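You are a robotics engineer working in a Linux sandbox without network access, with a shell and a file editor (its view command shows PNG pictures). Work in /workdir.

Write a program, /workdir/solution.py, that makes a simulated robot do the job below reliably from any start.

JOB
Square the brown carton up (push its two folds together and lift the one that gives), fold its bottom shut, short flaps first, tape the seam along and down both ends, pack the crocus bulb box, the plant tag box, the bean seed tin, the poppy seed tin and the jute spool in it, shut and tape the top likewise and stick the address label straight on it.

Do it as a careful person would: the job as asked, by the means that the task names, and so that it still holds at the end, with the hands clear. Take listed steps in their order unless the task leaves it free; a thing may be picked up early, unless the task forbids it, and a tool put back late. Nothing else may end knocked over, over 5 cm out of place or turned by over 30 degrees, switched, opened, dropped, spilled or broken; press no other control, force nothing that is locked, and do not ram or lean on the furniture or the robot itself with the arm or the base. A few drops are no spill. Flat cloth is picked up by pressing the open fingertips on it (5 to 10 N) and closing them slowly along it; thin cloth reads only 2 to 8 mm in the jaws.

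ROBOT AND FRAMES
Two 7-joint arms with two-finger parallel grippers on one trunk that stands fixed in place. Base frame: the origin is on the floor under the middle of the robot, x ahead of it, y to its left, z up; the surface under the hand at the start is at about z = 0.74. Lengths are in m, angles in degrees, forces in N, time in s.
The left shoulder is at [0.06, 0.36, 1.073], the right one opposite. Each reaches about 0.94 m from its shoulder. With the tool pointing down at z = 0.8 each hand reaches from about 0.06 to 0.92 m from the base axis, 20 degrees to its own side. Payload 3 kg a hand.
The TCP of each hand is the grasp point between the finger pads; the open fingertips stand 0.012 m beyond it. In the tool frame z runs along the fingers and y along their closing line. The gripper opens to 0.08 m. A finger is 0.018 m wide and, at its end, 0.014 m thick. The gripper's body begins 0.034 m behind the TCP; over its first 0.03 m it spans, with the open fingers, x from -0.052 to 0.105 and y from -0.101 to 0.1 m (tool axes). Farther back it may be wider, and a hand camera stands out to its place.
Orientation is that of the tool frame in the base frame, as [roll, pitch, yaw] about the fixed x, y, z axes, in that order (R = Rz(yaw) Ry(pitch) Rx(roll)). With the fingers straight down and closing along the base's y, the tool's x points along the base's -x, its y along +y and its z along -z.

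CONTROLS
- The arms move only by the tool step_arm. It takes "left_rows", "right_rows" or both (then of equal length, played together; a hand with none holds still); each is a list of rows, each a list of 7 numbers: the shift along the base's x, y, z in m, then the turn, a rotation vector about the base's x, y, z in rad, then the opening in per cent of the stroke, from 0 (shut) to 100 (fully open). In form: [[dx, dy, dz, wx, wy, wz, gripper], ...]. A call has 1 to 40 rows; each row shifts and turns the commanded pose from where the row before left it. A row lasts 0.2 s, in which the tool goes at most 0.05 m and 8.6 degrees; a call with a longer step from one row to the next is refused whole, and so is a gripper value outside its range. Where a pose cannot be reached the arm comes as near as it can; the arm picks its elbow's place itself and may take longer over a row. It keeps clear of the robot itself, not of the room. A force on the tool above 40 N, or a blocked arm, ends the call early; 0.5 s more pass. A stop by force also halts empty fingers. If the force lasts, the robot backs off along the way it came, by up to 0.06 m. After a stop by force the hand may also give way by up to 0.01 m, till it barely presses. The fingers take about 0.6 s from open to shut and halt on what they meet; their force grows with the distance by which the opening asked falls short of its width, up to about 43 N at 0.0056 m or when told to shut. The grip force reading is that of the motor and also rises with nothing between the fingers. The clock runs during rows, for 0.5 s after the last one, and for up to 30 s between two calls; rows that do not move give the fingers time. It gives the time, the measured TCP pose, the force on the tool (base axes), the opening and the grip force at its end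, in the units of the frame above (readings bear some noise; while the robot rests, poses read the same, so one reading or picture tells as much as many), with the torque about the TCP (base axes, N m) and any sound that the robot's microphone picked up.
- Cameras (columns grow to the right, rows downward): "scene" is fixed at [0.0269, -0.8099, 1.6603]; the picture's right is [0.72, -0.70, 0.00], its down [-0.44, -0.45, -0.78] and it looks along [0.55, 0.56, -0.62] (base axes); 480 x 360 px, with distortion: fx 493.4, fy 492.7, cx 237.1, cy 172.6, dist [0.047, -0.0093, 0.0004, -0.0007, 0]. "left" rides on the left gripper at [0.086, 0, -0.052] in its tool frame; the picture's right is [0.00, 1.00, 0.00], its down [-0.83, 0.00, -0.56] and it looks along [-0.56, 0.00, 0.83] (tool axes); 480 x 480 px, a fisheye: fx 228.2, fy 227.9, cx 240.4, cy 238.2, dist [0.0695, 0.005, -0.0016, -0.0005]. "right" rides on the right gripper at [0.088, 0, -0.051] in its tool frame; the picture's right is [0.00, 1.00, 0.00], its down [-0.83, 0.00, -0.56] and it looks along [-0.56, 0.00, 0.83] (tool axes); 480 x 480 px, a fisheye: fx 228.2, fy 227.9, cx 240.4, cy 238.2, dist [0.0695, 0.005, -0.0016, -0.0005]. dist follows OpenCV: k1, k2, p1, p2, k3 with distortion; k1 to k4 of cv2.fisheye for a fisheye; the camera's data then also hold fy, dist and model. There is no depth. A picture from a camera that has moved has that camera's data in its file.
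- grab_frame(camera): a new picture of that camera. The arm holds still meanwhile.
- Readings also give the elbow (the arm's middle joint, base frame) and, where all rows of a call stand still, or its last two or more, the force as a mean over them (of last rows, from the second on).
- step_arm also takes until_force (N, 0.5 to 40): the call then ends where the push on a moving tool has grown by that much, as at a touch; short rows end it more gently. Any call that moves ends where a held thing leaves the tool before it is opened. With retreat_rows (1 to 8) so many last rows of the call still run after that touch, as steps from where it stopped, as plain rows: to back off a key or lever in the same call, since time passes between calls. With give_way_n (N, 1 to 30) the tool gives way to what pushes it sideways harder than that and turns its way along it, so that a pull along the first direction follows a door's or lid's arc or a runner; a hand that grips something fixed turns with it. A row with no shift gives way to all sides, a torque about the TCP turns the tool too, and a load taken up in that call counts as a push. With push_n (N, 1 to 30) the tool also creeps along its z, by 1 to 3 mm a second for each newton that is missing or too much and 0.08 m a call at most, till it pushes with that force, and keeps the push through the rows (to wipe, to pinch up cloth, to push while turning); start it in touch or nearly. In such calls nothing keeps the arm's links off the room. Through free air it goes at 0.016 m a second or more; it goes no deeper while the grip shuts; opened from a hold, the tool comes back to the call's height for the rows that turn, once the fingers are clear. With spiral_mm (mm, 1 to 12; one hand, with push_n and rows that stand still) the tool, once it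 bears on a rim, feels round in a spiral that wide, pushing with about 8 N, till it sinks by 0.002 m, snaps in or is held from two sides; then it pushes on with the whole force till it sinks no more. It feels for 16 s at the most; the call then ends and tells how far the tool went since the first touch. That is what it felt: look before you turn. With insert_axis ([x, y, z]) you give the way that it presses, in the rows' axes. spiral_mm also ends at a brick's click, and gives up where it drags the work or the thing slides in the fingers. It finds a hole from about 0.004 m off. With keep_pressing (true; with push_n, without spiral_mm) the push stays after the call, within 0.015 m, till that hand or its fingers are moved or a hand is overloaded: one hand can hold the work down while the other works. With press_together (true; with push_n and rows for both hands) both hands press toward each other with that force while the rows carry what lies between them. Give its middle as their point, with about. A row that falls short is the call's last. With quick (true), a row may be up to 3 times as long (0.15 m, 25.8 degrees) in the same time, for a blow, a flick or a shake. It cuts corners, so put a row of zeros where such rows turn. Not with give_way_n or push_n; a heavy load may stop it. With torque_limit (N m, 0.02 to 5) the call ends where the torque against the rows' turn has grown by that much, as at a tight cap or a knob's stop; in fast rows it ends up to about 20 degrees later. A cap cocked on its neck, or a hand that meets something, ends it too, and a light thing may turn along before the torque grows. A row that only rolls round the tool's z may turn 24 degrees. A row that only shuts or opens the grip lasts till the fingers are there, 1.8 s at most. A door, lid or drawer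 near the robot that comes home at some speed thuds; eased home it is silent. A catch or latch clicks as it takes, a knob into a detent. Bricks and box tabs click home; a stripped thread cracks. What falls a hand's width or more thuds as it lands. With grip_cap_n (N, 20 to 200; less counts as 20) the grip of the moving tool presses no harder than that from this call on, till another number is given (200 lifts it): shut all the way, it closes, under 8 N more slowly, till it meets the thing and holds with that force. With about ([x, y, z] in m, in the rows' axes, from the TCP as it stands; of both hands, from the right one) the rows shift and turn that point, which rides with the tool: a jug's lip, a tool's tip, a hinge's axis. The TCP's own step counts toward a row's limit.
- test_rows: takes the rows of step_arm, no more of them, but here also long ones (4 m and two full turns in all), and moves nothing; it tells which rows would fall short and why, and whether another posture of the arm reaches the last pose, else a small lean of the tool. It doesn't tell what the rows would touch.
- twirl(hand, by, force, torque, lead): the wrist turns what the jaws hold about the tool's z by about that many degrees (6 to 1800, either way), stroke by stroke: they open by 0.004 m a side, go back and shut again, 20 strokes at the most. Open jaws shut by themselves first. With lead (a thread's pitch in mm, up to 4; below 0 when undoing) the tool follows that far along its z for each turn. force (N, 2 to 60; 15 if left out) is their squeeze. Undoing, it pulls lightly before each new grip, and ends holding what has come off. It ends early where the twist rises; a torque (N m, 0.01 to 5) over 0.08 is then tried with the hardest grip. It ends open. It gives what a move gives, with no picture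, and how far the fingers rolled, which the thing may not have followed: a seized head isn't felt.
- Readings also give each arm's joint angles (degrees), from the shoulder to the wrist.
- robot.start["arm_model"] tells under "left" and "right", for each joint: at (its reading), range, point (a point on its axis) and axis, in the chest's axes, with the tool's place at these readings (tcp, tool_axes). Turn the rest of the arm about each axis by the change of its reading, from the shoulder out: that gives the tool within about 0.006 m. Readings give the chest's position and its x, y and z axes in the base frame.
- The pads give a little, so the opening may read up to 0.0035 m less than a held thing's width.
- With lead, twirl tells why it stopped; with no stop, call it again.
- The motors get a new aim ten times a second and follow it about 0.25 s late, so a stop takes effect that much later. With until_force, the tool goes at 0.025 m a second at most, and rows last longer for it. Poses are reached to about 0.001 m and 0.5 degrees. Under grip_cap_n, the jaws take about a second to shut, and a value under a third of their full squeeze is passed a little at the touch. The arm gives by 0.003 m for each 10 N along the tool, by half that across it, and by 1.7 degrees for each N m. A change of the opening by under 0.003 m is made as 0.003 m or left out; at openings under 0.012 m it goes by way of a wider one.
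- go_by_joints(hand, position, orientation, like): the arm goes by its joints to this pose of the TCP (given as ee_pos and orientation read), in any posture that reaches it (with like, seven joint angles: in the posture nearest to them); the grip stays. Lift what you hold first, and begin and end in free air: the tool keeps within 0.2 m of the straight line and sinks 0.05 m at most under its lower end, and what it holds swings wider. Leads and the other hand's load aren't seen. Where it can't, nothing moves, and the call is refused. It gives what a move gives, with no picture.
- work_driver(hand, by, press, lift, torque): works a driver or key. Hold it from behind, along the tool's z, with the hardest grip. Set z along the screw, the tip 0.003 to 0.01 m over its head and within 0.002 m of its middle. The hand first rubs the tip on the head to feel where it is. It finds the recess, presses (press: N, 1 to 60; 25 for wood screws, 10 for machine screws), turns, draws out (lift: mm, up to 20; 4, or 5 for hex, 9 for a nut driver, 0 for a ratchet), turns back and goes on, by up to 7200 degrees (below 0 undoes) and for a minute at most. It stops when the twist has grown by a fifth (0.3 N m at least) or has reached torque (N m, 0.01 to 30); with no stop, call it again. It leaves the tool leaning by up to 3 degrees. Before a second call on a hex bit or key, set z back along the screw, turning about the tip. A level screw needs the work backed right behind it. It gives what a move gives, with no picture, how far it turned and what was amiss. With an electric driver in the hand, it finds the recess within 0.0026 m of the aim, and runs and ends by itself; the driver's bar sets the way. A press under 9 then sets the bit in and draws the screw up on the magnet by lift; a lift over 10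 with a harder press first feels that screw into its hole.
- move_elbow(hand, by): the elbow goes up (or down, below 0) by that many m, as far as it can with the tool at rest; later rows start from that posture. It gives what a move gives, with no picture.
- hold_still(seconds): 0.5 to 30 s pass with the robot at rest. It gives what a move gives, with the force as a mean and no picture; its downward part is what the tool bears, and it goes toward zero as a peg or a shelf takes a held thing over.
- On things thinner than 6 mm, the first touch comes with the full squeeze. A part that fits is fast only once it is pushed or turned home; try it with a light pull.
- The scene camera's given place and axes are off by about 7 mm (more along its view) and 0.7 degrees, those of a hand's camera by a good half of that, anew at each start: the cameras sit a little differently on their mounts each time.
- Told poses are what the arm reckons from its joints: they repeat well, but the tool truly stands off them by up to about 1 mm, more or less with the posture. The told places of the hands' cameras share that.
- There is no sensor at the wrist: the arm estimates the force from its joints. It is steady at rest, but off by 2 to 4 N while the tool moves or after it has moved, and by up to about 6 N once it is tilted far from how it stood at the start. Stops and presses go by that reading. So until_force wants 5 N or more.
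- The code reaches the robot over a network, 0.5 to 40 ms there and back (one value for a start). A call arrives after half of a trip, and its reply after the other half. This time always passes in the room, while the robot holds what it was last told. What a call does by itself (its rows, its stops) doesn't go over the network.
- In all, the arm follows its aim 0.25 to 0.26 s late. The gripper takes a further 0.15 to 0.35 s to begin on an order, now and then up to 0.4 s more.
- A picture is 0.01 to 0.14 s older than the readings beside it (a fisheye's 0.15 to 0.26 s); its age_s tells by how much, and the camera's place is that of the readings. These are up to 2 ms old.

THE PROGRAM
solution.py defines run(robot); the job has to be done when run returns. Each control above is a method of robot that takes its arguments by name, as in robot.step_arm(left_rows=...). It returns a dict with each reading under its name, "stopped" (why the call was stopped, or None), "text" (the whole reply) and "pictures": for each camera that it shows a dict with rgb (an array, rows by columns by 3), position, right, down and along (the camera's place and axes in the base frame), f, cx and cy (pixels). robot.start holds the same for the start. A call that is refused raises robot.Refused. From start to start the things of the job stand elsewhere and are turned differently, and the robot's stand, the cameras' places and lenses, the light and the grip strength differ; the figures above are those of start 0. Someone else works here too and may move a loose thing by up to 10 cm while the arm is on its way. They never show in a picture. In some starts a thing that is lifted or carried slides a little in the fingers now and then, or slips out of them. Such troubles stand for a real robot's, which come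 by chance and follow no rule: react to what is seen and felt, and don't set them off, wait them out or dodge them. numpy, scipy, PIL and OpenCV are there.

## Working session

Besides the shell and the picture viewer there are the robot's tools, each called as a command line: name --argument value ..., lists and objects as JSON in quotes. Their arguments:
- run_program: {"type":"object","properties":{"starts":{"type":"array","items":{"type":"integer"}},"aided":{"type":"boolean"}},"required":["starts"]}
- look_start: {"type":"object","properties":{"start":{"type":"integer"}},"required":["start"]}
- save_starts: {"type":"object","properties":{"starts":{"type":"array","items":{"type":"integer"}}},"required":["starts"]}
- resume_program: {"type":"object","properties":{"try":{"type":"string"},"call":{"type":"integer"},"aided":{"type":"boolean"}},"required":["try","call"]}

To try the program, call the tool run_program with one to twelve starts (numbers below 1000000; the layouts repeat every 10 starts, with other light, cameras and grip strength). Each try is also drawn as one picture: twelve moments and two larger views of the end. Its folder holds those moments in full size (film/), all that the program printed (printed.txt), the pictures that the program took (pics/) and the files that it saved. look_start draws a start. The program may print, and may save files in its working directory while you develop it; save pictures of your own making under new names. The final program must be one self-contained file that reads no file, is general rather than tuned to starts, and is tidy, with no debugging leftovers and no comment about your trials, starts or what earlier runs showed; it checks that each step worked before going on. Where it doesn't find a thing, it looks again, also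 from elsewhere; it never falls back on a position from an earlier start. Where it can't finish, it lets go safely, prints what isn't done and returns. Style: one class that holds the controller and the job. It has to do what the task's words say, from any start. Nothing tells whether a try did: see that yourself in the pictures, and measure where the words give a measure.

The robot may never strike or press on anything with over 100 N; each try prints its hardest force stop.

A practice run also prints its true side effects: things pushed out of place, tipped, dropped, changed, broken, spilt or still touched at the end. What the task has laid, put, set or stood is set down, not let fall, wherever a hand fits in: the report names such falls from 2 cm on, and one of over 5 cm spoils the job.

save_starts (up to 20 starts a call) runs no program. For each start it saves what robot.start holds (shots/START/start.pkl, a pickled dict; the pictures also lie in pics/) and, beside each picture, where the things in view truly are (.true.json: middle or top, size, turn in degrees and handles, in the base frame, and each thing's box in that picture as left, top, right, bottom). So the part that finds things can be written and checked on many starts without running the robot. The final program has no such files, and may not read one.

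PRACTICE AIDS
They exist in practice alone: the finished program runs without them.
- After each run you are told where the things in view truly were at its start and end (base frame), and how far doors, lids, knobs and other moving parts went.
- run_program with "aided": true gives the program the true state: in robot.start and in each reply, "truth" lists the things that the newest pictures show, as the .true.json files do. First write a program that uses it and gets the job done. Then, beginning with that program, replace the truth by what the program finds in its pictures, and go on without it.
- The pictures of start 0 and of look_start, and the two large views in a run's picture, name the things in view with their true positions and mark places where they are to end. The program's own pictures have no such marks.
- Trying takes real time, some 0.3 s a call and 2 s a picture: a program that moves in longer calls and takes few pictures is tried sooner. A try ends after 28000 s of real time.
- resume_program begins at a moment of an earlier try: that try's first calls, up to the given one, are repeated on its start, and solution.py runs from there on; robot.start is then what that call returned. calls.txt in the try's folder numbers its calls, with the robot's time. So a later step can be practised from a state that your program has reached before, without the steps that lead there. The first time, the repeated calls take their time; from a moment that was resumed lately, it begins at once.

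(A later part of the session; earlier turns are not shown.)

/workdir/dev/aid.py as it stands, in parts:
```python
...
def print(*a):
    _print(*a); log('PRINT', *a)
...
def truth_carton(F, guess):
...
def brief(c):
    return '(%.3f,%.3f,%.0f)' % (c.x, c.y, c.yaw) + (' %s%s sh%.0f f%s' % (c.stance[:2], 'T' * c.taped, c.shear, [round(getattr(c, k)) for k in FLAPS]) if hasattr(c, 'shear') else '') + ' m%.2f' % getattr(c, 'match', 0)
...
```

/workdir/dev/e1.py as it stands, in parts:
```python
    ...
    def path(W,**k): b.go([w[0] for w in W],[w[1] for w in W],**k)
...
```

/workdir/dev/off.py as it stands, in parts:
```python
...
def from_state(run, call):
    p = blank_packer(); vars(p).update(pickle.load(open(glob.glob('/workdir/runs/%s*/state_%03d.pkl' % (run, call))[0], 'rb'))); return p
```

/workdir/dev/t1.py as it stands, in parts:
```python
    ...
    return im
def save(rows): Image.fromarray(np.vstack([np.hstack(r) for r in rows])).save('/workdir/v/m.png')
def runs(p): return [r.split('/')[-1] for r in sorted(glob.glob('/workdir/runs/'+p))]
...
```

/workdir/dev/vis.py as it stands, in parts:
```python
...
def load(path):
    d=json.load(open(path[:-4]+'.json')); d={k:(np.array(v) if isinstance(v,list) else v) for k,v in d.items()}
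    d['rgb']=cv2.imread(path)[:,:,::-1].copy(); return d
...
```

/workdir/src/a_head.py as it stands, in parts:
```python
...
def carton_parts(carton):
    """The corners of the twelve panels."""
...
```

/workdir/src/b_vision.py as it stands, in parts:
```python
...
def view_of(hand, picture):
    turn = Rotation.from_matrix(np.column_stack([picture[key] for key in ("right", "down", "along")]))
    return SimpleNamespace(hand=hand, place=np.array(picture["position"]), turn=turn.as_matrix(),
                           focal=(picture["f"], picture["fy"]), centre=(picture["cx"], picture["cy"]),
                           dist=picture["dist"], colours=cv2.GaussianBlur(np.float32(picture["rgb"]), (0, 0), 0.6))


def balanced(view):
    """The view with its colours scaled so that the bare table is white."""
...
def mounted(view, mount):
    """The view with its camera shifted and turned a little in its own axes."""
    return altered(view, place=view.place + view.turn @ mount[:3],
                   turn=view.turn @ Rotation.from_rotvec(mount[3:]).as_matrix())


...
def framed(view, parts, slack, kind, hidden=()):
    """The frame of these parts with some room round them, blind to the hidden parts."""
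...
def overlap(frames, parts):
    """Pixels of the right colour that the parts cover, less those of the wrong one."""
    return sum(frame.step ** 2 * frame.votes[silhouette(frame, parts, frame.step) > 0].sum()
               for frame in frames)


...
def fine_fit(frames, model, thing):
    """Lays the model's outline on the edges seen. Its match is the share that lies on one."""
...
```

```bash
cd /workdir; cat dev/aid.py; cat dev/b.sh; cat dev/mk.py; cat dev/ed.py; cat dev/off.py; cat dev/plan.py; ls runs | tail -12; ls runs/076_start20 | head -30; df -h /workdir | tail -1
```

```text
# ======================================================================= development hooks
import builtins, pickle, base64, sys, traceback, time, json
np.set_printoptions(precision=4, suppress=True, linewidth=200)
_print = builtins.print
def log(*a):
    with open('log.txt', 'a') as f: _print(*a, file=f)
def print(*a):
    _print(*a); log('PRINT', *a)
def short(t):
    if t is None: return 'None'
    return ' '.join('%s=%s' % (k, ('%.4f' % v if k in 'xy' else '%.1f' % v) if isinstance(v, float) else v) for k, v in vars(t).items() if k not in ('size',))

class Spy:
    def __init__(s, robot, n):
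        s.r = robot; s.start = robot.start; s.Refused = robot.Refused; s.n = n; s.T = {}; s.fresh = {}; s.pics = {}
        s.note(robot.start)
    def note(s, o):
        for e in o.get('truth') or []:
            k = e['name'].replace('brown carton ', ''); s.T[k] = e; s.fresh[k] = e
    def __getattr__(s, name):
        f = getattr(s.r, name)
        def call(**k):
            o = f(**k); s.n += 1
            st = [x.name for x in traceback.extract_stack()[:-1] if x.name not in ('move', 'travel', 'hop', 'grip', 'wait', 'unwind', '<listcomp>', 'call')]
            fr = [x for x in traceback.extract_stack()[:-1] if x.name not in ('move', 'travel', 'hop', 'grip', 'wait', 'unwind', '<listcomp>', 'call')][-1]
            if name == 'grab_frame':
                s.note(o); s.pics.update(o['pictures']); return o
            s.fresh = {}
            extra = [l for l in o['text'].split('\n') if l and not any(l.startswith(x) for x in ('time', 'left_', 'right_', 'chest', 'left joints', 'right joints', 'stops so far'))]
            hs = [h for h in SIDE if h + '_rows' in k or k.get('hand') == h]
            log('  %d %s:%d t%.0f' % (s.n, fr.name, fr.lineno, o['time']), ' | '.join('%s %s F%s w%.1f j%s' % (h[0], np.round(np.array(o[h + '_ee_pos']) * 1000).astype(int).tolist(), np.round(o[h + '_contact_force']).astype(int).tolist(), o[h + '_grip_width'] * 1000, [round(x) for x in o[h + '_joint angles']]) for h in hs).replace(', ', ','), '!! %s' % extra if extra else '')
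            return o
        return call

def truth_carton(F, guess):
    wall = dict(right='front', left='back', far='left' if guess.taped else 'right', near='right' if guess.taped else 'left')
    end = 'top' if guess.taped else 'bottom'
    c = altered(guess)
    for n in FLAPS:
        e = F.get('%s %s flap' % (wall[n], end))
        if e: setattr(c, n, float(e['now']))
    sh = [F[k]['now'] for k in ('left wall', 'right wall') if k in F] + [180 - F[k]['now'] for k in ('back wall',) if k in F]
    if sh: c.shear = float(180 - sh[0] if c.taped else sh[0])
    obs = []
    for i, n in enumerate(hinges(c)):
        for j, k in enumerate(('brown carton' if wall[n] == 'front' else wall[n] + ' wall', '%s %s flap' % (wall[n], end))):
            if k in F: obs.append((3 * i + j, np.array(F[k]['centre'])))
    if len(obs) < 2: return None, None
    def res(v):
        P = carton_parts(altered(c, x=v[0], y=v[1], yaw=v[2]))
        return np.concatenate([P[i].mean(0) - p for i, p in obs])
    r = least_squares(res, [c.x, c.y, c.yaw], x_scale=[0.01, 0.01, 5])
    return altered(c, x=float(r.x[0]), y=float(r.x[1]), yaw=float(r.x[2])), np.abs(r.fun).max()

def truth_gun(e):
    h = e['handles'][0]; a = float(e['yaw'])
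    return SimpleNamespace(x=h[0] + 0.062 * cosd(a), y=h[1] + 0.062 * sind(a), yaw=a)
def truth_label(e):
    return SimpleNamespace(x=e['centre'][0], y=e['centre'][1], yaw=float(wrap(e['yaw'] + 90, 180)))

def diff(c, t, keys=('x', 'y', 'yaw')):
    if t is None: return 'no truth'
    return 'err ' + ','.join('%.0f' % ((getattr(c, k) - getattr(t, k)) * 1000 if k in 'xy' else wrap(getattr(c, k) - getattr(t, k), 180)) for k in keys)
def brief(c):
    return '(%.3f,%.3f,%.0f)' % (c.x, c.y, c.yaw) + (' %s%s sh%.0f f%s' % (c.stance[:2], 'T' * c.taped, c.shear, [round(getattr(c, k)) for k in FLAPS]) if hasattr(c, 'shear') else '') + ' m%.2f' % getattr(c, 'match', 0)
P = None
def spied(name, report):
    f = globals()[name]
    def g(*a, **k):
        t0 = time.process_time(); r = f(*a, **k)
        try: line = report(r, *a, **k)
        except Exception as e: line = 'report failed %r' % e
        if line: log('SEE', P.robot.n, name[5:] if name.startswith('find') else name, line, '%.0fs' % (time.process_time() - t0))
        return r
    globals()[name] = g
def rep_carton(r, views, guess=None, doubted=False):
    if not r: return 'NONE'
    t, e = truth_carton(P.robot.fresh, r)
    return brief(r) + ' ' + diff(r, t, ('x', 'y', 'yaw', 'shear', *FLAPS)) + (' RES %.3f' % e if e and e > 0.006 else '') + ' DOUBT' * doubted
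def rep_thing(key, conv):
    def rep(r, views, *a, **k):
        n = key or a[0]; e = P.robot.fresh.get(n)
        if not r: return n + ' NONE' + (' truth %s tilt %.0f' % (np.round(e['centre'], 3), e['tilt']) if e else '')
        return '%s %s %s%s' % (n[:6] * (not key), brief(r), diff(r, e and conv(e), ('x', 'y', 'yaw')[:2 + (getattr(r, 'axis', 0) != 2)]), ' TILT %.0f' % e['tilt'] if e and e['tilt'] > 20 else '') + ' FLIPPED' * getattr(r, 'flipped', 0) + ' ODD' * (not key and r.size != GOODS[n])
    return rep
spied('find_carton', rep_carton); spied('find_blank', rep_carton)
spied('calibration', lambda r, *a: rep_carton(r[1], None) + ' %s' % [np.round(m * np.repeat([1000, 57.3], 3), 1).tolist() for m in r[0].values()])
spied('find_good', rep_thing(None, lambda e: SimpleNamespace(x=e['centre'][0], y=e['centre'][1], yaw=e['yaw'])))
spied('find_gun', rep_thing('green tape gun', truth_gun)); spied('find_feeder', rep_thing('address label', truth_label))
for _n in ('find_packed', 'find_table_edge', 'alike', 'tape_shares', 'label_on_carton'): spied(_n, lambda r, *a: str(np.round(r, 3) if r is not None and not hasattr(r, 'spot') else r))

class Aided(Packer):
    def look(s, *hands):
        views = Packer.look(s, *hands); st = traceback.extract_stack()
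        kind = next(x.name for x in st[::-1] if x.name in STEPS + ['see_carton', 'see_tape', 'see_near', 'look_out'])
        for v in views:
            pic = s.robot.pics[v.hand]
            with open('see_%03d_%s_%s.pkl' % (s.robot.n, kind, v.hand), 'wb') as f:
                pickle.dump(dict(hand=v.hand, mount=s.mounts[v.hand], pic={**pic, 'rgb': cv2.imencode('.png', np.ascontiguousarray(pic['rgb']))[1].tobytes()}, fresh=s.robot.fresh, carton=s.carton), f)
        return views
    def recover(s):
        s.robot.grab_frame(camera='scene'); Packer.recover(s)
    def move_good(s, planner, plan):
        log('GOOD', plan.good.name, plan.hand, plan.spot, round(plan.cost)); Packer.move_good(s, planner, plan)

def checkpointed(name):
    f = getattr(Aided, name)
    def g(s, *a, **k):
        if not getattr(s, '_depth', 0):
            state = {k: v for k, v in vars(s).items() if k not in ('robot', 'reply')}
            with open('state_%03d.pkl' % s.robot.n, 'wb') as fh: pickle.dump(state, fh)
            log('STEP', name, 'call', s.robot.n)
        s._depth = getattr(s, '_depth', 0) + 1
        try: return f(s, *a, **k)
        except Exception as e:
            if s._depth == 1: log('MISHAP', str(e)[:90], [(x.name, x.lineno) for x in traceback.extract_tb(e.__traceback__) if x.name not in ('g', 'move', 'travel', 'hop')])
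            raise
        finally: s._depth -= 1
    g.__name__ = name; g.__doc__ = f.__doc__
    setattr(Aided, name, g)
for _n in STEPS: checkpointed(_n)

def run(robot):
    global P
    P = p = Aided(Spy(robot, RESUME_CALL))
    if RESUME: vars(p).update(pickle.loads(base64.b64decode(RESUME)))
    if RESUME: PATCH(p)
    try: p.work()
    except BaseException as e:
        log('EXC', ''.join(traceback.format_exception(e)[-4:]))
        for c in ('scene', 'left', 'right'): p.robot.grab_frame(camera=c)
    log('END', p.robot.n)
#!/bin/bash
# b.sh RUN: digest of a batch
for r in /workdir/runs/${1}_*; do echo "== $(basename $r) $(grep -c ^STEP $r/log.txt) steps; last: $(grep ^STEP $r/log.txt | tail -1); $(tail -1 $r/log.txt | cut -c1-100)"; grep -E '^(MISHAP|EXC|PRINT Not)|NONE|RES |TILT|FLIPPED|ODD|Error|failed' $r/log.txt | cut -c1-${W:-150} | head -${N:-6}; done
"""mk.py [final | RUN CALL]: builds solution.py"""
import sys, glob, base64, os
os.chdir('/workdir')
src = ''.join(open(f).read() for f in sorted(glob.glob('src/*.py')))
if sys.argv[1:] != ['final']:
    state, call = None, 0
    if len(sys.argv) > 2:
        call = int(sys.argv[2]); state = base64.b64encode(open(glob.glob('runs/%s*/state_%03d.pkl' % (sys.argv[1], call))[0], 'rb').read())
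    src += '\nRESUME, RESUME_CALL = %r, %d\n' % (state, call) + open('dev/conf.py').read() + open('dev/aid.py').read()
    if os.environ.get('EXP'): src += open('dev/exp.py').read()
open('solution.py', 'w').write(src)
compile(src, 'solution.py', 'exec')
def sub(path, *pairs):
    path='/workdir/'+path; s=open(path).read()
    for a,b in pairs:
        assert s.count(a)==1,(s.count(a),a)
        s=s.replace(a,b)
    open(path,'w').write(s)
def between(path, first, last, new):
    """replaces from the line starting with first up to (not including) last"""
    path='/workdir/'+path; s=open(path).read()
    assert s.count(first)==1,(s.count(first),first)
    i=s.index(first); j=s.index(last,i+1) if last else len(s)
    open(path,'w').write(s[:i]+new+s[j:])
"""offline harness: from off import *"""
import glob, sys, pickle, json, time
sys.path.insert(0, '/workdir/dev')
exec(''.join(open(f).read() for f in sorted(glob.glob('/workdir/src/*.py'))))
np.set_printoptions(precision=3, suppress=True, linewidth=200)
def blank_packer():
    return Packer(SimpleNamespace(start=pickle.load(open('/workdir/shots/0/start.pkl', 'rb'))))
def from_state(run, call):
    p = blank_packer(); vars(p).update(pickle.load(open(glob.glob('/workdir/runs/%s*/state_%03d.pkl' % (run, call))[0], 'rb'))); return p
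from off import *
from lay import things
import re,glob
def setup(k):
    T={**things(k+10),**things(k)}; p=blank_packer(); p.table_edge=0.558 if k==8 else 0.515
    p.goods={n:SimpleNamespace(name=n,x=T[n]['centre'][0],y=T[n]['centre'][1],yaw=float(T[n]['yaw']),size=GOODS[n],axis=None if n.endswith('box') else 2) for n in GOODS}
    st=pickle.load(open(sorted(glob.glob('/workdir/runs/07[03]_start*%d/state_0*.pkl'%k))[1],'rb')); p.gun=st['gun']; p.carton=st['carton']; p.label=st['label']
    p.choose_place(); return p
def sim(p):
    out=[]
    for i in range(5):
        plan=p.plan_clearing()
        if not plan: break
        n=plan.good.name; p.goods[n]=plan.rest; out.append('%s:%s(%.0f)~(%.2f,%.2f)'%(n[:4],plan.hand[0],plan.cost,plan.rest.x,plan.rest.y))
    out.append('|')
    p.carton=p.open_carton()
    for i in range(14):
        if not p.goods: break
        try: stand,planner,plan=p.plan_packing()
        except RuntimeError as e: out.append('FAIL '+str(e)); break
        if stand is not p.carton: p.carton=stand; out.append('[y%.2f]'%stand.y); continue
        n=plan.good.name
        if plan.spot: p.spots[plan.spot].append(p.goods.pop(n)); out.append('%s:%s>%s'%(n[:4],plan.hand[0],plan.spot))
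        else: p.goods[n]=plan.rest; out.append('%s:%s(%.0f)~(%.2f,%.2f)'%(n[:4],plan.hand[0],plan.cost,plan.rest.x,plan.rest.y))
    p.carton=altered(p.open_carton(),**dict.fromkeys(FLAPS,90.0)); out.append('push %.2f'%p.room_for_label())
    return ' '.join(out)
if __name__=='__main__':
    for k in range(10):
        p=setup(k); t=time.time(); r=sim(p); print(k,'gun(%.2f,%.2f)'%(p.gun.x,p.gun.y),r,'%.0fs'%(time.time()-t))
    p=setup(0); n='poppy seed tin'
    for yaw in (0,40,90,130):
        p.goods[n]=g=altered(p.goods[n],x=0.768,y=0.2,yaw=yaw,axis=0,size=(0.028,0.044,0.044)); p.goods={n:g}
        pl=p.plan_fetching(p.open_carton(),g,SIDE,0.012)
        print(pl and (pl.taking[0],pl.taking[1][:,0],pl.laying[0],pl.laying[1][:,0],pl.rest.x,pl.rest.y))
075_start15
075_start19
076_start20
076_start21
076_start22
076_start23
076_start24
076_start25
076_start26
076_start27
076_start28
076_start29
calls.txt
film
film.png
log.txt
pics
printed.txt
see_003_look_out_left.pkl
see_003_look_out_right.pkl
see_006_survey_left.pkl
see_006_survey_right.pkl
see_009_survey_left.pkl
see_009_survey_right.pkl
see_017_see_carton_left.pkl
see_017_see_carton_right.pkl
see_027_see_carton_left.pkl
see_027_see_carton_right.pkl
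see_037_see_carton_left.pkl
see_037_see_carton_right.pkl
see_057_see_carton_left.pkl
see_057_see_carton_right.pkl
see_069_see_carton_left.pkl
see_069_see_carton_right.pkl
see_083_see_carton_left.pkl
see_083_see_carton_right.pkl
see_092_see_carton_left.pkl
see_092_see_carton_right.pkl
see_096_see_near_right.pkl
see_100_tape_seam_right.pkl
see_104_tape_seam_right.pkl
see_135_see_near_right.pkl
/dev/vda        252G  3.2G   78G   4% /
```

```bash
cd /workdir; grep -vE '^  [0-9]' runs/076_start20/log.txt | cut -c1-190 | sed -n 1,200p | tail -75
```

```text
SEE 238 tape_shares [0.941 1.   ] 0s
SEE 238 tape_shares [1. 0.] 0s
SEE 242 carton (0.637,-0.142,-17) up sh87 f[90, 90, 90, 90] m0.82 err -0,-0,-1,-1,-0,0,-0,-2 0s
SEE 246 gun  (0.709,-0.553,24) m0.79 err 1,1,0 0s
SEE 254 alike 0.477 0s
MISHAP the tape gun has slid in the fingers [('check_seam', 1282), ('tape_seam', 1243)]
PRINT check seam: the tape gun has slid in the fingers
STEP recover call 254
SEE 271 carton (0.636,-0.141,-16) up sh87 f[90, 90, 90, 90] m0.78 err -0,0,-1,-1,-0,0,-0,-2 DOUBT 10s
SEE 274 gun  (0.710,-0.555,25) m0.83 no truth 3s
SEE 274 feeder  (0.909,-0.311,17) m0.84 err -1,1,0 0s
SEE 274 good crocus (0.716,0.325,167) m1.00 err 2,0,-0 2s
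SEE 274 good plant  (0.836,0.181,-33) m0.90 err 1,-0,-1 1s
SEE 274 good bean s (0.622,0.164,0) m0.70 err 1,-1 1s
SEE 274 good poppy  (0.896,0.073,0) m0.78 err 2,-1 0s
SEE 274 good jute s (0.741,0.122,0) m1.00 err -1,-1 2s
STEP check_seam call 274
SEE 277 tape_shares [0.942 1.   ] 0s
SEE 277 tape_shares [1. 0.] 0s
SEE 281 carton (0.635,-0.141,-17) up sh87 f[90, 90, 90, 90] m0.82 err -1,-0,-1,-1,-0,0,-0,-2 0s
SEE 285 gun  (0.709,-0.555,24) m0.80 err 2,1,-1 0s
SEE 293 alike 0.965 0s
SEE 328 gun  (0.709,-0.555,24) m0.83 err 1,1,0 0s
SEE 332 carton (0.636,-0.142,-16) up sh87 f[90, 90, 90, 90] m0.76 err -1,-1,-1,-0,-0,0,-0,-2 DOUBT 11s
STEP check_seam call 332
SEE 335 tape_shares [0.952 1.   ] 0s
SEE 335 tape_shares [1. 0.] 0s
SEE 339 carton (0.636,-0.141,-16) up sh86 f[90, 90, 90, 90] m0.84 err -0,0,-1,-1,-0,0,-0,-2 0s
SEE 343 gun  (0.709,-0.554,24) m0.84 err 2,2,0 0s
MISHAP a move ended early (stopped in row 7 (right hand): the held thing left the tool; the comma [('check_seam', 1282), ('tape_seam', 1240)]
PRINT check seam: a move ended early (stopped in row 7 (right hand): the held thing left the tool; the commanded pose is now the measured one)
STEP recover call 349
SEE 361 carton (0.636,-0.142,-16) up sh87 f[90, 90, 90, 90] m0.78 err -0,1,-1,-1,-0,0,-0,-2 DOUBT 11s
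SEE 364 gun green tape gun NONE 3s
SEE 367 gun  (0.678,-0.634,75) m0.59 no truth FLIPPED 2s
SEE 367 feeder  (0.909,-0.311,17) m0.86 err -1,1,0 0s
SEE 367 good crocus (0.716,0.325,166) m1.00 err 2,-0,-1 2s
SEE 367 good plant  (0.836,0.180,-33) m0.90 err 1,-1,-1 1s
SEE 367 good bean s (0.622,0.164,0) m0.70 err 1,-1 1s
SEE 367 good poppy  (0.896,0.073,0) m0.81 err 2,-1 0s
SEE 367 good jute s (0.741,0.122,0) m0.99 err -1,-1 2s
STEP check_seam call 367
SEE 370 tape_shares [0.965 1.   ] 0s
SEE 370 tape_shares [1. 0.] 0s
SEE 374 carton (0.635,-0.143,-17) up sh87 f[90, 90, 90, 90] m0.81 err -1,-0,-1,-0,-0,0,-0,-2 0s
SEE 378 gun  (0.676,-0.634,77) m0.67 err -0,1,-0 TILT 176 FLIPPED 0s
MISHAP the tape gun lies the wrong way up [('check_seam', 1282), ('tape_seam', 1237), ('take_gun', 1188)]
PRINT check seam: the tape gun lies the wrong way up
STEP recover call 378
SEE 389 carton (0.634,-0.143,-17) up sh87 f[90, 90, 90, 90] m0.77 err -1,-1,-1,-0,-0,0,-0,-2 DOUBT 12s
SEE 392 gun  (0.678,-0.634,75) m0.51 no truth FLIPPED 3s
SEE 392 feeder  (0.909,-0.311,17) m0.80 err -1,1,-0 0s
SEE 392 good crocus (0.716,0.325,-14) m1.00 err 2,0,-1 2s
SEE 392 good plant  (0.836,0.180,-32) m0.88 err 1,-1,-0 1s
SEE 392 good bean s (0.621,0.164,0) m0.72 err 0,-1 1s
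SEE 392 good poppy  (0.896,0.072,0) m0.76 err 2,-2 0s
SEE 392 good jute s (0.741,0.121,0) m0.96 err -1,-2 2s
STEP check_seam call 392
SEE 395 tape_shares [0.952 1.   ] 0s
SEE 395 tape_shares [1. 0.] 0s
SEE 399 carton (0.634,-0.142,-17) up sh87 f[90, 90, 90, 90] m0.82 err -1,-0,-1,-1,-0,0,-0,-2 0s
SEE 403 gun  (0.677,-0.634,77) m0.68 err -0,2,-0 TILT 176 FLIPPED 0s
MISHAP the tape gun lies the wrong way up [('check_seam', 1282), ('tape_seam', 1237), ('take_gun', 1188)]
PRINT check seam: the tape gun lies the wrong way up
STEP recover call 403
SEE 414 carton (0.632,-0.142,-16) up sh87 f[90, 90, 90, 90] m0.79 err -1,-0,-1,-0,-0,0,-0,-2 DOUBT 12s
SEE 417 gun  (0.678,-0.634,75) m0.52 no truth FLIPPED 3s
SEE 417 feeder  (0.909,-0.312,17) m0.85 err -1,0,0 0s
SEE 417 good crocus (0.716,0.325,166) m1.00 err 2,0,-1 2s
SEE 417 good plant  (0.836,0.180,148) m0.90 err 1,-1,-0 1s
SEE 417 good bean s (0.621,0.164,0) m0.71 err 0,-1 1s
SEE 417 good poppy  (0.895,0.073,0) m0.81 err 1,-1 0s
SEE 417 good jute s (0.741,0.122,0) m0.96 err -1,-1 2s
PRINT Not done: folding and taping the bottom; packing the crocus bulb box; packing the plant tag box; packing the bean seed tin; packing the poppy seed tin; packing the jute spool; shutting
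END 423
```

View /workdir/runs/076_start25/film.png

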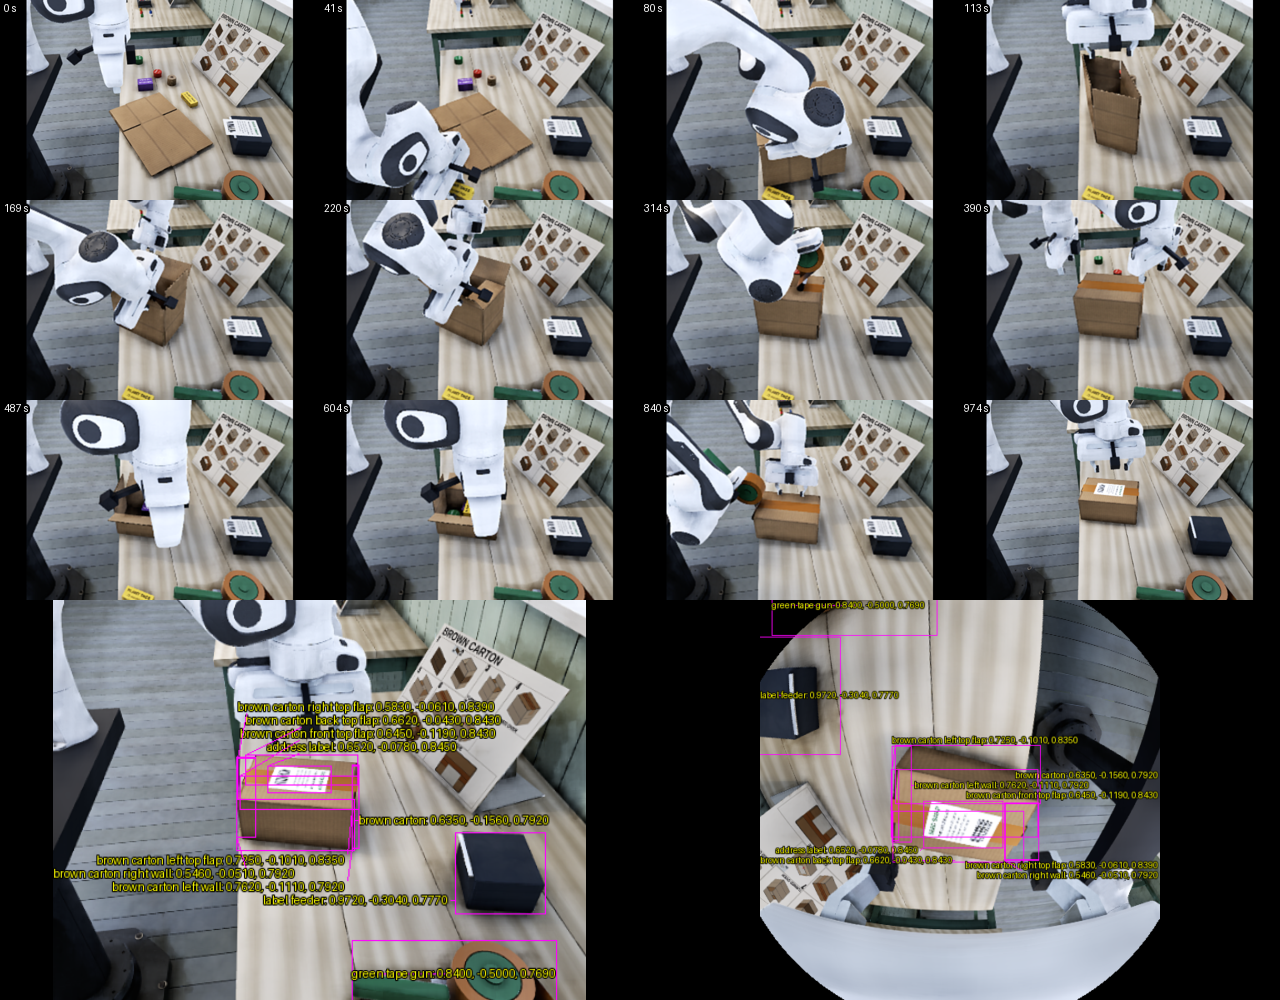

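```bash
cd /workdir; grep -E 'tape_shares|alike' runs/076_start2*/log.txt | sed 's/runs.076_start//; s/.log.txt:SEE//; s/ 0s//' | awk '{printf "%s; ", $0} END {print ""}' | cut -c1-3500; ls runs/076_start20/*see_tape*; cat > dev/pk.py <<'E'
"""pk.py cols files... -> v/m.png from see_*.pkl (or png)"""
import sys,pickle,cv2,numpy as np,os
cols=int(sys.argv[1]); sc=float(os.environ.get('S',1)); ims=[]
for f in sys.argv[2:]:
    if f.endswith('pkl'): im=cv2.imdecode(np.frombuffer(pickle.load(open(f,'rb'))['pic']['rgb'],np.uint8),1)[...,::-1].copy()
    else: im=cv2.imread(f)
    im=cv2.resize(im,None,fx=sc,fy=sc,interpolation=cv2.INTER_AREA)
    cv2.putText(im,os.path.basename(f)[:30],(3,12),0,0.4,(0,255,255),1); ims.append(im)
h=max(i.shape[0] for i in ims); w=max(i.shape[1] for i in ims)
out=np.zeros((h*-(-len(ims)//cols),w*cols,3),np.uint8)
for k,i in enumerate(ims): out[k//cols*h:k//cols*h+i.shape[0],k%cols*w:k%cols*w+i.shape[1]]=i
cv2.imwrite('/workdir/v/m.png',out)
E
python3 dev/pk.py 3 $(ls runs/076_start20/*see_tape*right* | head -2) $(ls runs/076_start25/*see_tape*right* | head -1)
```

```text
20 104 alike 0.965; 20 142 tape_shares [0.949 1.   ]; 20 142 tape_shares [1. 0.]; 20 158 alike 0.292; 20 181 tape_shares [0.948 1.   ]; 20 181 tape_shares [1. 0.]; 20 197 alike 0.972; 20 238 tape_shares [0.941 1.   ]; 20 238 tape_shares [1. 0.]; 20 254 alike 0.477; 20 277 tape_shares [0.942 1.   ]; 20 277 tape_shares [1. 0.]; 20 293 alike 0.965; 20 335 tape_shares [0.952 1.   ]; 20 335 tape_shares [1. 0.]; 20 370 tape_shares [0.965 1.   ]; 20 370 tape_shares [1. 0.]; 20 395 tape_shares [0.952 1.   ]; 20 395 tape_shares [1. 0.]; 21 133 alike 0.955; 21 168 tape_shares [0.933 1.   ]; 21 168 tape_shares [1. 1.]; 21 333 alike 0.953; 21 368 tape_shares [0.977 1.   ]; 21 368 tape_shares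 [1. 1.]; 25 115 alike 0.964; 25 157 tape_shares [0.913 1.   ]; 25 157 tape_shares [1. 1.]; 25 349 alike 0.97; 25 388 tape_shares [0.946 1.   ]; 25 388 tape_shares [1. 1.]; 26 121 alike 0.968; 26 157 tape_shares [0.937 1.   ]; 26 157 tape_shares [1. 1.]; 26 324 alike 0.967; 26 363 tape_shares [0.961 1.   ]; 26 363 tape_shares [1. 1.]; 27 109 alike 0.969; 27 145 tape_shares [0.867 1.   ]; 27 145 tape_shares [1. 1.]; 27 313 alike 0.971; 27 350 tape_shares [0.945 1.   ]; 27 350 tape_shares [1. 1.]; 28 115 alike 0.967; 28 151 tape_shares [0.884 1.   ]; 28 151 tape_shares [1. 1.]; 28 332 alike 0.965; 28 366 tape_shares [0.954 1.   ]; 28 366 tape_shares [1. 1.]; 29 103 alike 0.965; 29 137 tape_shares [0.897 1.   ]; 29 137 tape_shares [1. 1.]; 
runs/076_start20/see_142_see_tape_left.pkl
runs/076_start20/see_142_see_tape_right.pkl
runs/076_start20/see_181_see_tape_left.pkl
runs/076_start20/see_181_see_tape_right.pkl
runs/076_start20/see_238_see_tape_left.pkl
runs/076_start20/see_238_see_tape_right.pkl
runs/076_start20/see_277_see_tape_left.pkl
runs/076_start20/see_277_see_tape_right.pkl
runs/076_start20/see_335_see_tape_left.pkl
runs/076_start20/see_335_see_tape_right.pkl
runs/076_start20/see_370_see_tape_left.pkl
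runs/076_start20/see_370_see_tape_right.pkl
runs/076_start20/see_395_see_tape_left.pkl
runs/076_start20/see_395_see_tape_right.pkl
```

View /workdir/v/m.png

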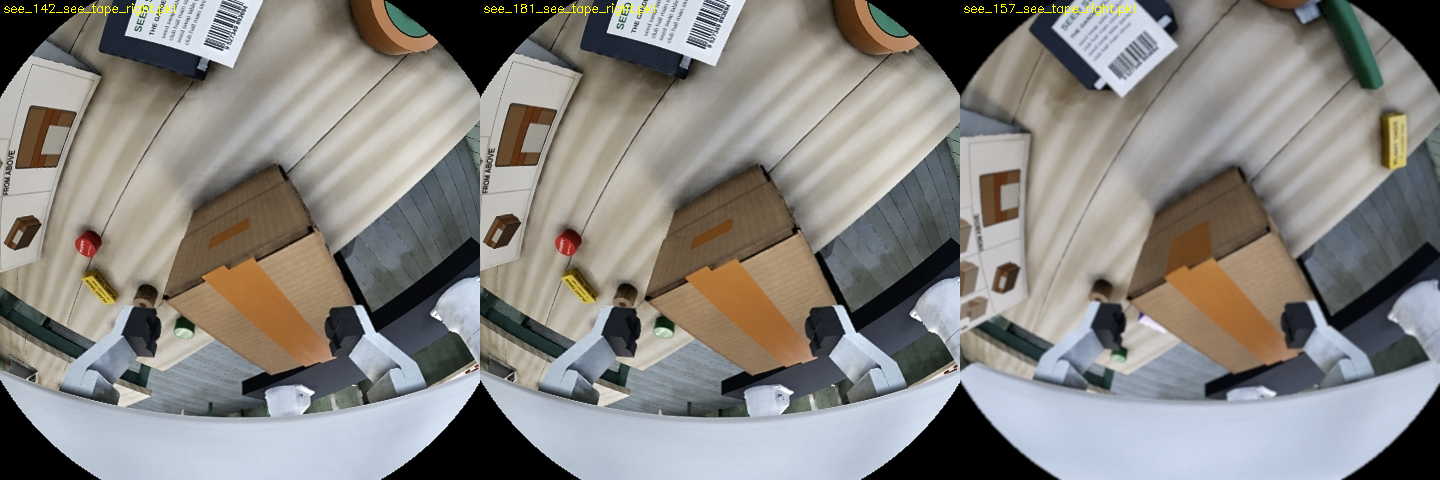

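```bash
cd /workdir; f(){ awk -v a=$2 -v b=$3 '$1>=a && $1<=b' runs/076_start$1/log.txt | sed 's/ j\[[^]]*\]//g; s/ w[0-9.]*//' | cut -c1-130; }; f 20 103 110; echo; f 20 197 204; echo; f 20 293 299;  echo; f 25 114 121; echo; f 26 120 127; echo; f 27 108 114; grep -E '^SEE (92|190|185|108|107|10[0-9]) carton' runs/076_start2[05]/log.txt | cut -c1-150
```

```text
  103 tape_seam:1240 t269 r [823,-203,1139] F[1,-1,-1] 
  105 tape_seam:1244 t271 r [833,-206,1031] F[2,-2,-3] 
  106 tape_seam:1245 t272 r [811,-200,1031] F[8,-3,-1] 
  107 tape_seam:1248 t275 r [807,-199,1085] F[4,-3,-1] !! ['heard: rip']
  108 tape_seam:1249 t281 r [712,-169,1101] F[4,-3,4] !! ['heard: snap, rip']
  109 tape_seam:1251 t284 r [645,-148,1102] F[5,-3,5] !! ['heard: rip']
  110 tape_seam:1252 t285 l [552,-115,964] F[-1,-1,-1] 

  198 tape_seam:1244 t480 r [832,-203,1031] F[0,-3,-1] 
  199 tape_seam:1245 t482 r [810,-197,1031] F[6,-3,-1] 
  200 tape_seam:1248 t484 r [806,-196,1085] F[3,-4,-1] !! ['heard: rip']
  201 tape_seam:1249 t490 r [710,-166,1100] F[3,-3,4] !! ['heard: snap, rip']
  202 tape_seam:1251 t493 r [644,-147,1102] F[3,-3,2] !! ['heard: rip']
  203 tape_seam:1252 t494 l [551,-117,963] F[0,-1,0] 
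  204 tape_seam:1253 t496 l [594,27,983] F[1,-1,1] 

  294 tape_seam:1244 t688 r [831,-203,1030] F[4,-3,-2] 
  295 tape_seam:1245 t690 r [808,-197,1031] F[6,-3,0] 
  296 tape_seam:1248 t693 r [805,-196,1085] F[4,-4,0] !! ['heard: rip']
  297 tape_seam:1249 t699 r [709,-166,1101] F[2,-3,2] !! ['heard: snap, rip']
  298 tape_seam:1251 t702 r [643,-146,1102] F[4,-2,3] !! ['heard: rip']
  299 tape_seam:1252 t703 l [550,-115,963] F[0,-2,-2] 

  114 tape_seam:1240 t298 r [835,-216,1140] F[-2,-2,-4] 
  116 tape_seam:1244 t299 r [844,-221,1031] F[-1,-1,-4] 
  117 tape_seam:1245 t301 r [822,-215,1031] F[6,-4,-2] 
  118 tape_seam:1248 t304 r [818,-212,1085] F[1,-4,-4] !! ['heard: rip, rip']
  119 tape_seam:1249 t310 r [723,-184,1101] F[3,-4,0] !! ['heard: rip']
  120 tape_seam:1251 t312 r [655,-164,1103] F[1,-4,7] !! ['heard: rip']
  121 tape_seam:1252 t314 l [563,-134,964] F[-1,1,-2] 

  120 tape_seam:1240 t322 r [829,-199,1141] F[-1,0,-4] 
  122 tape_seam:1244 t325 r [838,-200,1030] F[0,0,-5] 
  123 tape_seam:1245 t327 r [816,-194,1031] F[3,-2,-3] 
  124 tape_seam:1248 t330 r [812,-193,1086] F[3,-2,-2] !! ['heard: rip, rip']
  125 tape_seam:1249 t336 r [717,-164,1101] F[3,-3,-1] !! ['heard: rip']
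  126 tape_seam:1251 t338 r [650,-143,1104] F[0,-2,5] !! ['heard: rip']
  127 tape_seam:1252 t339 l [556,-114,963] F[0,1,-2] 

  108 tape_seam:1240 t294 r [827,-202,1140] F[1,-4,-4] 
  110 tape_seam:1244 t296 r [837,-205,1032] F[0,-3,-3] 
  111 tape_seam:1245 t298 r [814,-198,1032] F[5,-3,-3] !! ['heard: rip']
  112 tape_seam:1248 t300 r [811,-197,1086] F[4,-4,-3] !! ['heard: rip']
  113 tape_seam:1249 t306 r [715,-168,1102] F[3,-5,2] !! ['heard: rip']
  114 tape_seam:1251 t309 r [648,-146,1104] F[3,-3,4] !! ['heard: rip']
runs/076_start20/log.txt:SEE 92 carton (0.637,-0.142,-17) up sh87 f[54, 89, 56, 89] m0.78 err -1,-1,-2,-0,1,0,2,-3 0s
runs/076_start20/log.txt:SEE 185 carton (0.636,-0.142,-17) up sh87 f[90, 90, 90, 90] m0.82 err -1,-1,-1,-1,-0,0,-0,-2 0s
runs/076_start25/log.txt:SEE 104 carton (0.648,-0.159,-17) up sh87 f[54, 89, 53, 89] m0.75 err -2,-0,-2,-1,1,0,-0,-3 0s
```

```bash
cd /workdir; f(){ awk -v a=$2 -v b=$3 '$1>=a && $1<=b' runs/076_start$1/log.txt | sed 's/ j\[[^]]*\]//g' | cut -c1-${4:-130}; }; f 20 100 109 | awk '{print $1,$NF, $(NF-1), $7}' | tr '\n' ';'; echo; f 25 111 120 | awk '{print $1,$7}' | tr '\n' ';'; echo; head -3 runs/076_start20/calls.txt | cut -c1-300; echo ---22; grep -vE '^SEE.*good' runs/076_start22/log.txt | tail -32 | cut -c1-260
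```

```text
101 w22.1 F[1,-1,-3] w22.1;102 w22.1 F[3,-1,-1] w22.1;103 w22.1 F[1,-1,-1] w22.1;105 w22.1 F[2,-2,-3] w22.1;106 w22.2 F[8,-3,-1] w22.2;107 rip'] ['heard: w22.6;108 rip'] snap, w22.2;109 rip'] ['heard: w22.1;
111 w22.0;113 w22.0;114 w22.0;116 w22.0;117 w22.4;118 w22.9;119 w22.8;120 w22.2;
1 2.8 s step_arm
2 2.8 s grab_frame
3 2.8 s grab_frame
---22
  47 see_carton:928 t117 l [640,-40,1122] F[-1,1,-1] w79.9 j[16,31,27,70,-14,82,-48] | r [640,-281,1123] F[1,0,-1] w79.9 j[1,5,7,105,-1,71,-82] 
SEE 49 carton (0.638,-0.163,-83) up sh57 f[69, 0, -1, 2] m0.71 err -1,0,-0,-0,69,0,1,2 0s
STEP square_tube call 49
  50 guide:1100 t120 l [679,-84,1084] F[-2,2,-1] w35.6 j[15,39,28,68,-8,69,-46] | r [665,-237,1087] F[-2,1,-2] w35.6 j[2,57,10,30,12,135,-70] !! ['right hand out of reach, approached as far as the arm can: row 9 (row 9: the arm is stretched; short by 0.006 m a
  51 guide:1100 t121 l [682,-86,1082] F[0,2,1] w35.6 j[14,39,29,67,-7,68,-46] | r [664,-237,1088] F[-1,0,-1] w35.6 j[2,58,12,27,11,136,-69] !! ['right hand out of reach, approached as far as the arm can: row 1 (row 1: the arm is stretched; short by 0.007 m and
  52 guide:1100 t122 l [685,-90,1078] F[0,2,0] w35.6 j[14,40,29,67,-7,66,-46] | r [663,-237,1086] F[-1,0,0] w35.6 j[0,56,14,32,9,134,-69] !! ['right hand out of reach, approached as far as the arm can: row 1 (row 1: the arm is stretched; short by 0.008 m and 6
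  53 guide:1100 t122 l [688,-93,1075] F[0,0,-1] w35.6 j[14,40,29,67,-7,65,-46] | r [663,-237,1086] F[0,0,0] w35.6 j[0,56,14,32,9,134,-69] !! ['right hand out of reach, approached as far as the arm can: row 1 (row 1: the arm is stretched; short by 0.009 m and 6
  54 guide:1100 t123 l [690,-95,1071] F[0,2,-1] w35.6 j[14,41,29,66,-6,65,-46] | r [663,-237,1086] F[-1,0,-1] w35.6 j[1,58,15,28,9,136,-68] !! ['right hand out of reach, approached as far as the arm can: row 1 (row 1: the arm is stretched; short by 0.015 m and
MISHAP a move ended early (out of reach) [('square_tube', 1120), ('guide', 1100)]
PRINT square tube: a move ended early (out of reach)
STEP recover call 54
  56 withdraw:861 t124 r [663,-237,1085] F[-1,0,-1] w35.6 j[1,58,15,28,9,136,-68] 
  57 withdraw:862 t125 r [662,-237,1085] F[-1,0,-2] w35.6 j[0,58,18,30,7,136,-68] !! ['right hand out of reach, approached as far as the arm can: row 1 (row 1: the arm is stretched; short by 0.01 m and 0.0 degrees)']
  58 withdraw:863 t125 r [662,-237,1085] F[-1,-1,-2] w35.6 j[0,58,18,30,7,136,-68] 
  59 withdraw:861 t126 l [690,-95,1070] F[-1,2,-2] w35.6 j[14,41,29,66,-6,65,-46] 
  60 withdraw:862 t128 l [689,-83,1109] F[-2,0,-2] w35.6 j[14,39,29,64,-6,69,-46] 
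  61 withdraw:863 t128 l [689,-83,1108] F[-2,0,-2] w35.6 j[14,39,29,64,-6,69,-46] 
  62 see_carton:925 t129 l [689,-83,1108] F[-2,0,-2] w35.6 j[14,39,29,64,-6,69,-46] | r [662,-237,1085] F[-1,0,-2] w35.6 j[0,58,18,30,7,136,-68] 
  63 see_carton:928 t132 l [638,-43,1131] F[1,-2,0] w79.9 j[16,31,27,69,-14,83,-48] | r [638,-283,1131] F[1,0,0] w79.9 j[-8,4,16,105,-1,71,-81] 
MISHAP can't multiply sequence by non-int of type 'numpy.bool' [('recover', 1789), ('recover', 1649), ('see_carton', 931), ('seek', 886), ('<lambda>', 931), ('find_carton', 571), ('carton_variants', 563)]
EXC   File "solution.py", line 1757, in g
    t0 = time.process_time(); r = f(*a, **k)
                                  ~^^^^^^^^^
  File "solution.py", line 571, in find_carton
    for variant in carton_variants(guess):
                   ~~~~~~~~~~~~~~~^^^^^^^
  File "solution.py", line 563, in carton_variants
    changes += [dict.fromkeys(FLAPS, 90.0)] + [dict(unfolded, stance=ON_END, taped=True)] * (carton.left > 80)
                                              ~~~~~~~~~~~~~~~~~~~~~~~~~~~~~~~~~~~~~~~~~~~~^~~~~~~~~~~~~~~~~~~~
TypeError: can't multiply sequence by non-int of type 'numpy.bool'

END 68
```

```bash
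cd /workdir; cat > dev/nv.py <<'E'
"""new-format views offline"""
from off import *
import os
def load(f):
    d=pickle.load(open(f,'rb')); pic={**d['pic'],'rgb':cv2.imdecode(np.frombuffer(d['pic']['rgb'],np.uint8),1)}
    v=mounted(view_of(d['hand'],pic),d['mount'])
    try: v=balanced(v)
    except Exception as e: print('balance failed',f)
    v.rgb=pic['rgb']; v.fresh=d['fresh']; v.carton=d['carton']; v.file=f
    return v
def views(run,call):
    return [load(f) for f in sorted(glob.glob('/workdir/runs/%s/see_%03d_*.pkl'%(run,call)))]
def proj(v,P):
    l=(P-v.place)@v.turn; r=np.hypot(l[:,0],l[:,1])+1e-9; a=np.arctan2(r,l[:,2]); b=a*np.polyval([*v.dist[::-1],1],a**2)/r
    return np.column_stack([l[:,0]*b*v.focal[0]+v.centre[0],l[:,1]*b*v.focal[1]+v.centre[1]])
def overlay(v,parts=(),col=(0,255,0),im=None):
    im=np.ascontiguousarray(v.rgb[...,::-1]).copy() if im is None else im
    for p in parts:
        ed=[(i,j) for i in range(8) for j in range(i) if bin(i^j).count('1')==1] if len(p)==8 else [(i,i//18*18+(i+1)%18) for i in range(len(p))]
        for i,j in ed:
            q=proj(v,np.linspace(p[i],p[j],6)); cv2.polylines(im,[np.int32(q*16)],False,col,1,cv2.LINE_AA,4)
    return im
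def save(ims,cols=3,sc=1):
    ims=[cv2.resize(i,None,fx=sc,fy=sc,interpolation=cv2.INTER_AREA) for i in ims]
    h=max(i.shape[0] for i in ims); w=max(i.shape[1] for i in ims); out=np.zeros((h*-(-len(ims)//cols),w*cols,3),np.uint8)
    for k,i in enumerate(ims): out[k//cols*h:k//cols*h+i.shape[0],k%cols*w:k%cols*w+i.shape[1]]=i if i.ndim==3 else i[...,None]
    cv2.imwrite('/workdir/v/m.png',out)
src_aid=open('/workdir/dev/aid.py').read(); exec(src_aid[src_aid.index('def truth_carton'):src_aid.index('P = None')])
E
cd dev; python3 - <<'E'
from nv import *
V=views('076_start22',49); g=V[0].carton
p=from_state('076_start22',49); c=p.carton; print(brief(c))
t,e=truth_carton(V[-1].fresh,c); print(brief(t))
fr=[framed(v,carton_parts(t),0.03,'card') for v in V]
print(overlap(fr,carton_parts(t)),overlap(fr,carton_parts(c)), fine_fit(fr,carton_parts,t).match)
save([overlay(v,carton_parts(c)) for v in V]+[np.uint8(255*np.clip(f.like*f.seen+0.2*f.seen,0,1)) for f in fr[:1]],3)
E
```

```text
(0.638,-0.163,-83) up sh57 f[69, 0, -1, 2] m0.71
(0.639,-0.164,-82) up sh57 f[0, 0, -1, 0] m0.71
38139.316 41431.945 0.8308270676691729
```

View /workdir/v/m.png

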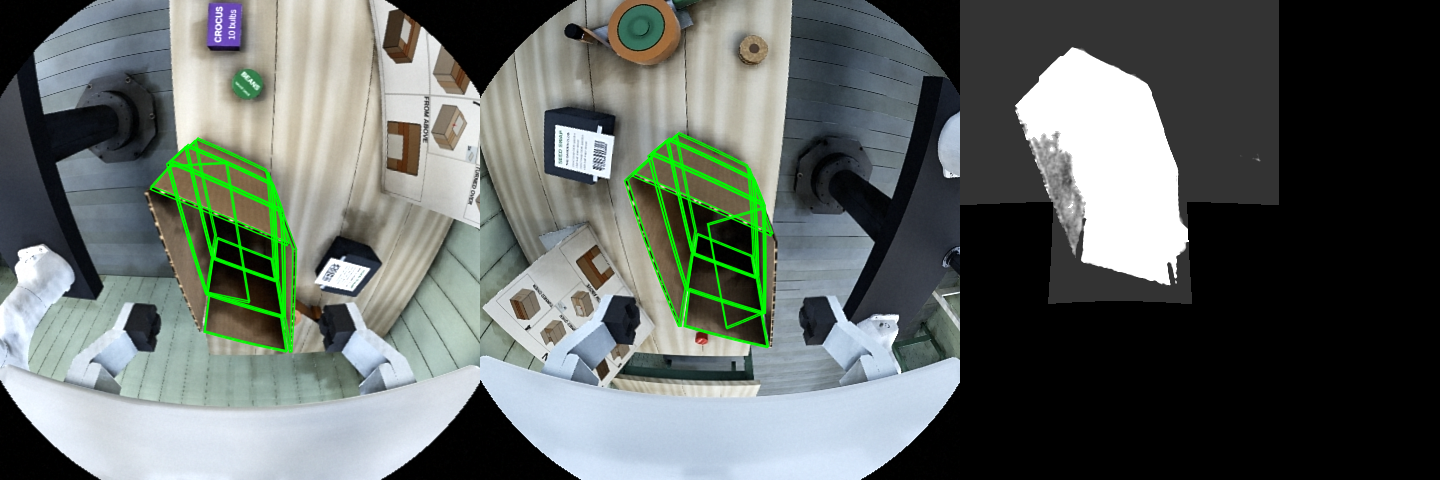

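```bash
cd /workdir; s(){ sed 's/ j\[[^]]*\]//g' | cut -c1-${1:-170}; }; echo ---23; grep -E '^(STEP|MISHAP|GOOD|EXC)|NONE|left the tool' runs/076_start23/log.txt | s 150; echo ---27; grep -B14 -m1 MISHAP runs/076_start27/log.txt | s 200; echo ---21; grep -B5 -A3 -m1 MISHAP runs/076_start21/log.txt | s 230; grep -h 'stopped' runs/076_start2[1568]/log.txt | s 230
```

```text
---23
STEP survey call 0
STEP clear_lane call 9
GOOD jute spool right None 5
STEP clear_lane call 13
GOOD jute spool right None 5
  22 put_down:848 t44 r [847,-219,981] F[-2,0,0] w23.9 !! ['heard: thud', 'stopped in row 8 (right hand): the held thing left the tool; the commanded 
MISHAP a move ended early (stopped in row 8 (right hand): the held thing left the tool; the comma [('clear_lane', 1524), ('move_good', 1791), ('move_g
PRINT clear lane: a move ended early (stopped in row 8 (right hand): the held thing left the tool; the commanded pose is now the measured one)
STEP recover call 22
STEP clear_lane call 37
GOOD jute spool right None 3
STEP open_tube call 49
STEP stand_up call 67
STEP square_tube call 77
STEP fold_short_flaps call 97
STEP raise_long_flaps call 109
STEP fold_long_flaps call 123
STEP tape_seam call 132
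  141 tape_seam:1239 t339 r [703,-486,811] F[-1,1,0] w0.0 !! ['stopped in row 4 (right hand): the held thing left the tool; the commanded pose is now 
MISHAP a move ended early (stopped in row 4 (right hand): the held thing left the tool; the comma [('tape_seam', 1239)]
PRINT tape seam: a move ended early (stopped in row 4 (right hand): the held thing left the tool; the commanded pose is now the measured one)
STEP recover call 141
MISHAP can't multiply sequence by non-int of type 'numpy.bool' [('recover', 1789), ('recover', 1649), ('see_carton', 931), ('seek', 886), ('<lambda>',
EXC   File "solution.py", line 1757, in g
---27
  375 see_carton:925 t868 l [641,219,1060] F[1,2,-2] w80.0 | r [555,-61,909] F[-2,-2,0] w10.3 
  376 see_carton:927 t869 r [555,-61,1090] F[-2,-1,1] w10.3 
  377 see_carton:927 t874 r [640,-460,1110] F[0,-1,-2] w10.3 
  378 see_carton:928 t877 l [651,34,1020] F[0,2,-2] w80.0 | r [650,-206,1020] F[0,-2,-2] w80.0 
SEE 380 carton (0.650,-0.087,-16) upT sh91 f[90, 90, 90, 90] m0.88 err 0,-1,-0,-0,-0,0,-0,0 0s
SEE 380 label_on_carton [1. 0.] 0s
  381 stick_label:1603 t882 l [642,219,1061] F[0,2,-2] w80.0 | r [650,-88,877] F[0,0,0] w6.0 
  382 stick_label:1604 t883 r [651,-87,857] F[-3,-2,8] w6.0 
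  383 stick_label:1603 t885 l [641,220,1060] F[0,1,-2] w80.0 | r [688,-98,877] F[-1,-1,-1] w6.0 
  384 stick_label:1604 t886 r [689,-98,857] F[-5,-2,10] w6.0 
  385 stick_label:1603 t888 l [641,220,1061] F[0,2,-2] w80.0 | r [612,-76,878] F[1,0,0] w6.0 
  386 stick_label:1604 t890 r [612,-76,858] F[-4,-3,10] w6.0 
  387 stick_label:1603 t892 l [640,220,1060] F[1,2,-2] w80.0 | r [651,-87,878] F[0,0,1] w44.0 
  388 stick_label:1604 t893 r [650,-87,858] F[-1,0,0] w44.0 !! ['stopped in row 4 (right hand): the force on the tool passed its limit at 40 N (the readings are from after the stop); the commanded pos
MISHAP a move ended early (stopped in row 4 (right hand): the force on the tool passed its limit  [('stick_label', 1604)]
---21
  26 see_carton:925 t60 l [627,-41,791] F[0,0,0] w80.1 | r [649,-300,793] F[-1,1,1] w79.6 
  27 see_carton:928 t62 l [644,-50,1020] F[1,0,-1] w80.1 | r [644,-290,1020] F[-1,0,0] w79.6 
SEE 29 carton (0.645,-0.170,-84) ly sh2 f[0, 0, 0, 0] m0.93 err -1,2,0,0,-0,0,-0,-0 0s
  30 open_tube:1041 t65 l [625,31,834] F[0,0,0] w55.9 | r [664,-371,832] F[0,0,1] w55.6 
  31 approach:777 t69 l [625,31,753] F[1,-2,0] w55.9 | r [665,-371,752] F[-1,-1,0] w55.6 !! ['stopped in row 16 (right hand): the force on the tool passed its limit at 40 N (the readings are from after the stop); the commanded pos
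MISHAP a hand met something on its way [('open_tube', 1042), ('approach', 778)]
PRINT open tube: a hand met something on its way
STEP recover call 31
  33 withdraw:861 t70 r [665,-371,752] F[-1,-1,0] w55.6 
  31 approach:777 t69 l [625,31,753] F[1,-2,0] w55.9 | r [665,-371,752] F[-1,-1,0] w55.6 !! ['stopped in row 16 (right hand): the force on the tool passed its limit at 40 N (the readings are from after the stop); the commanded pos
```

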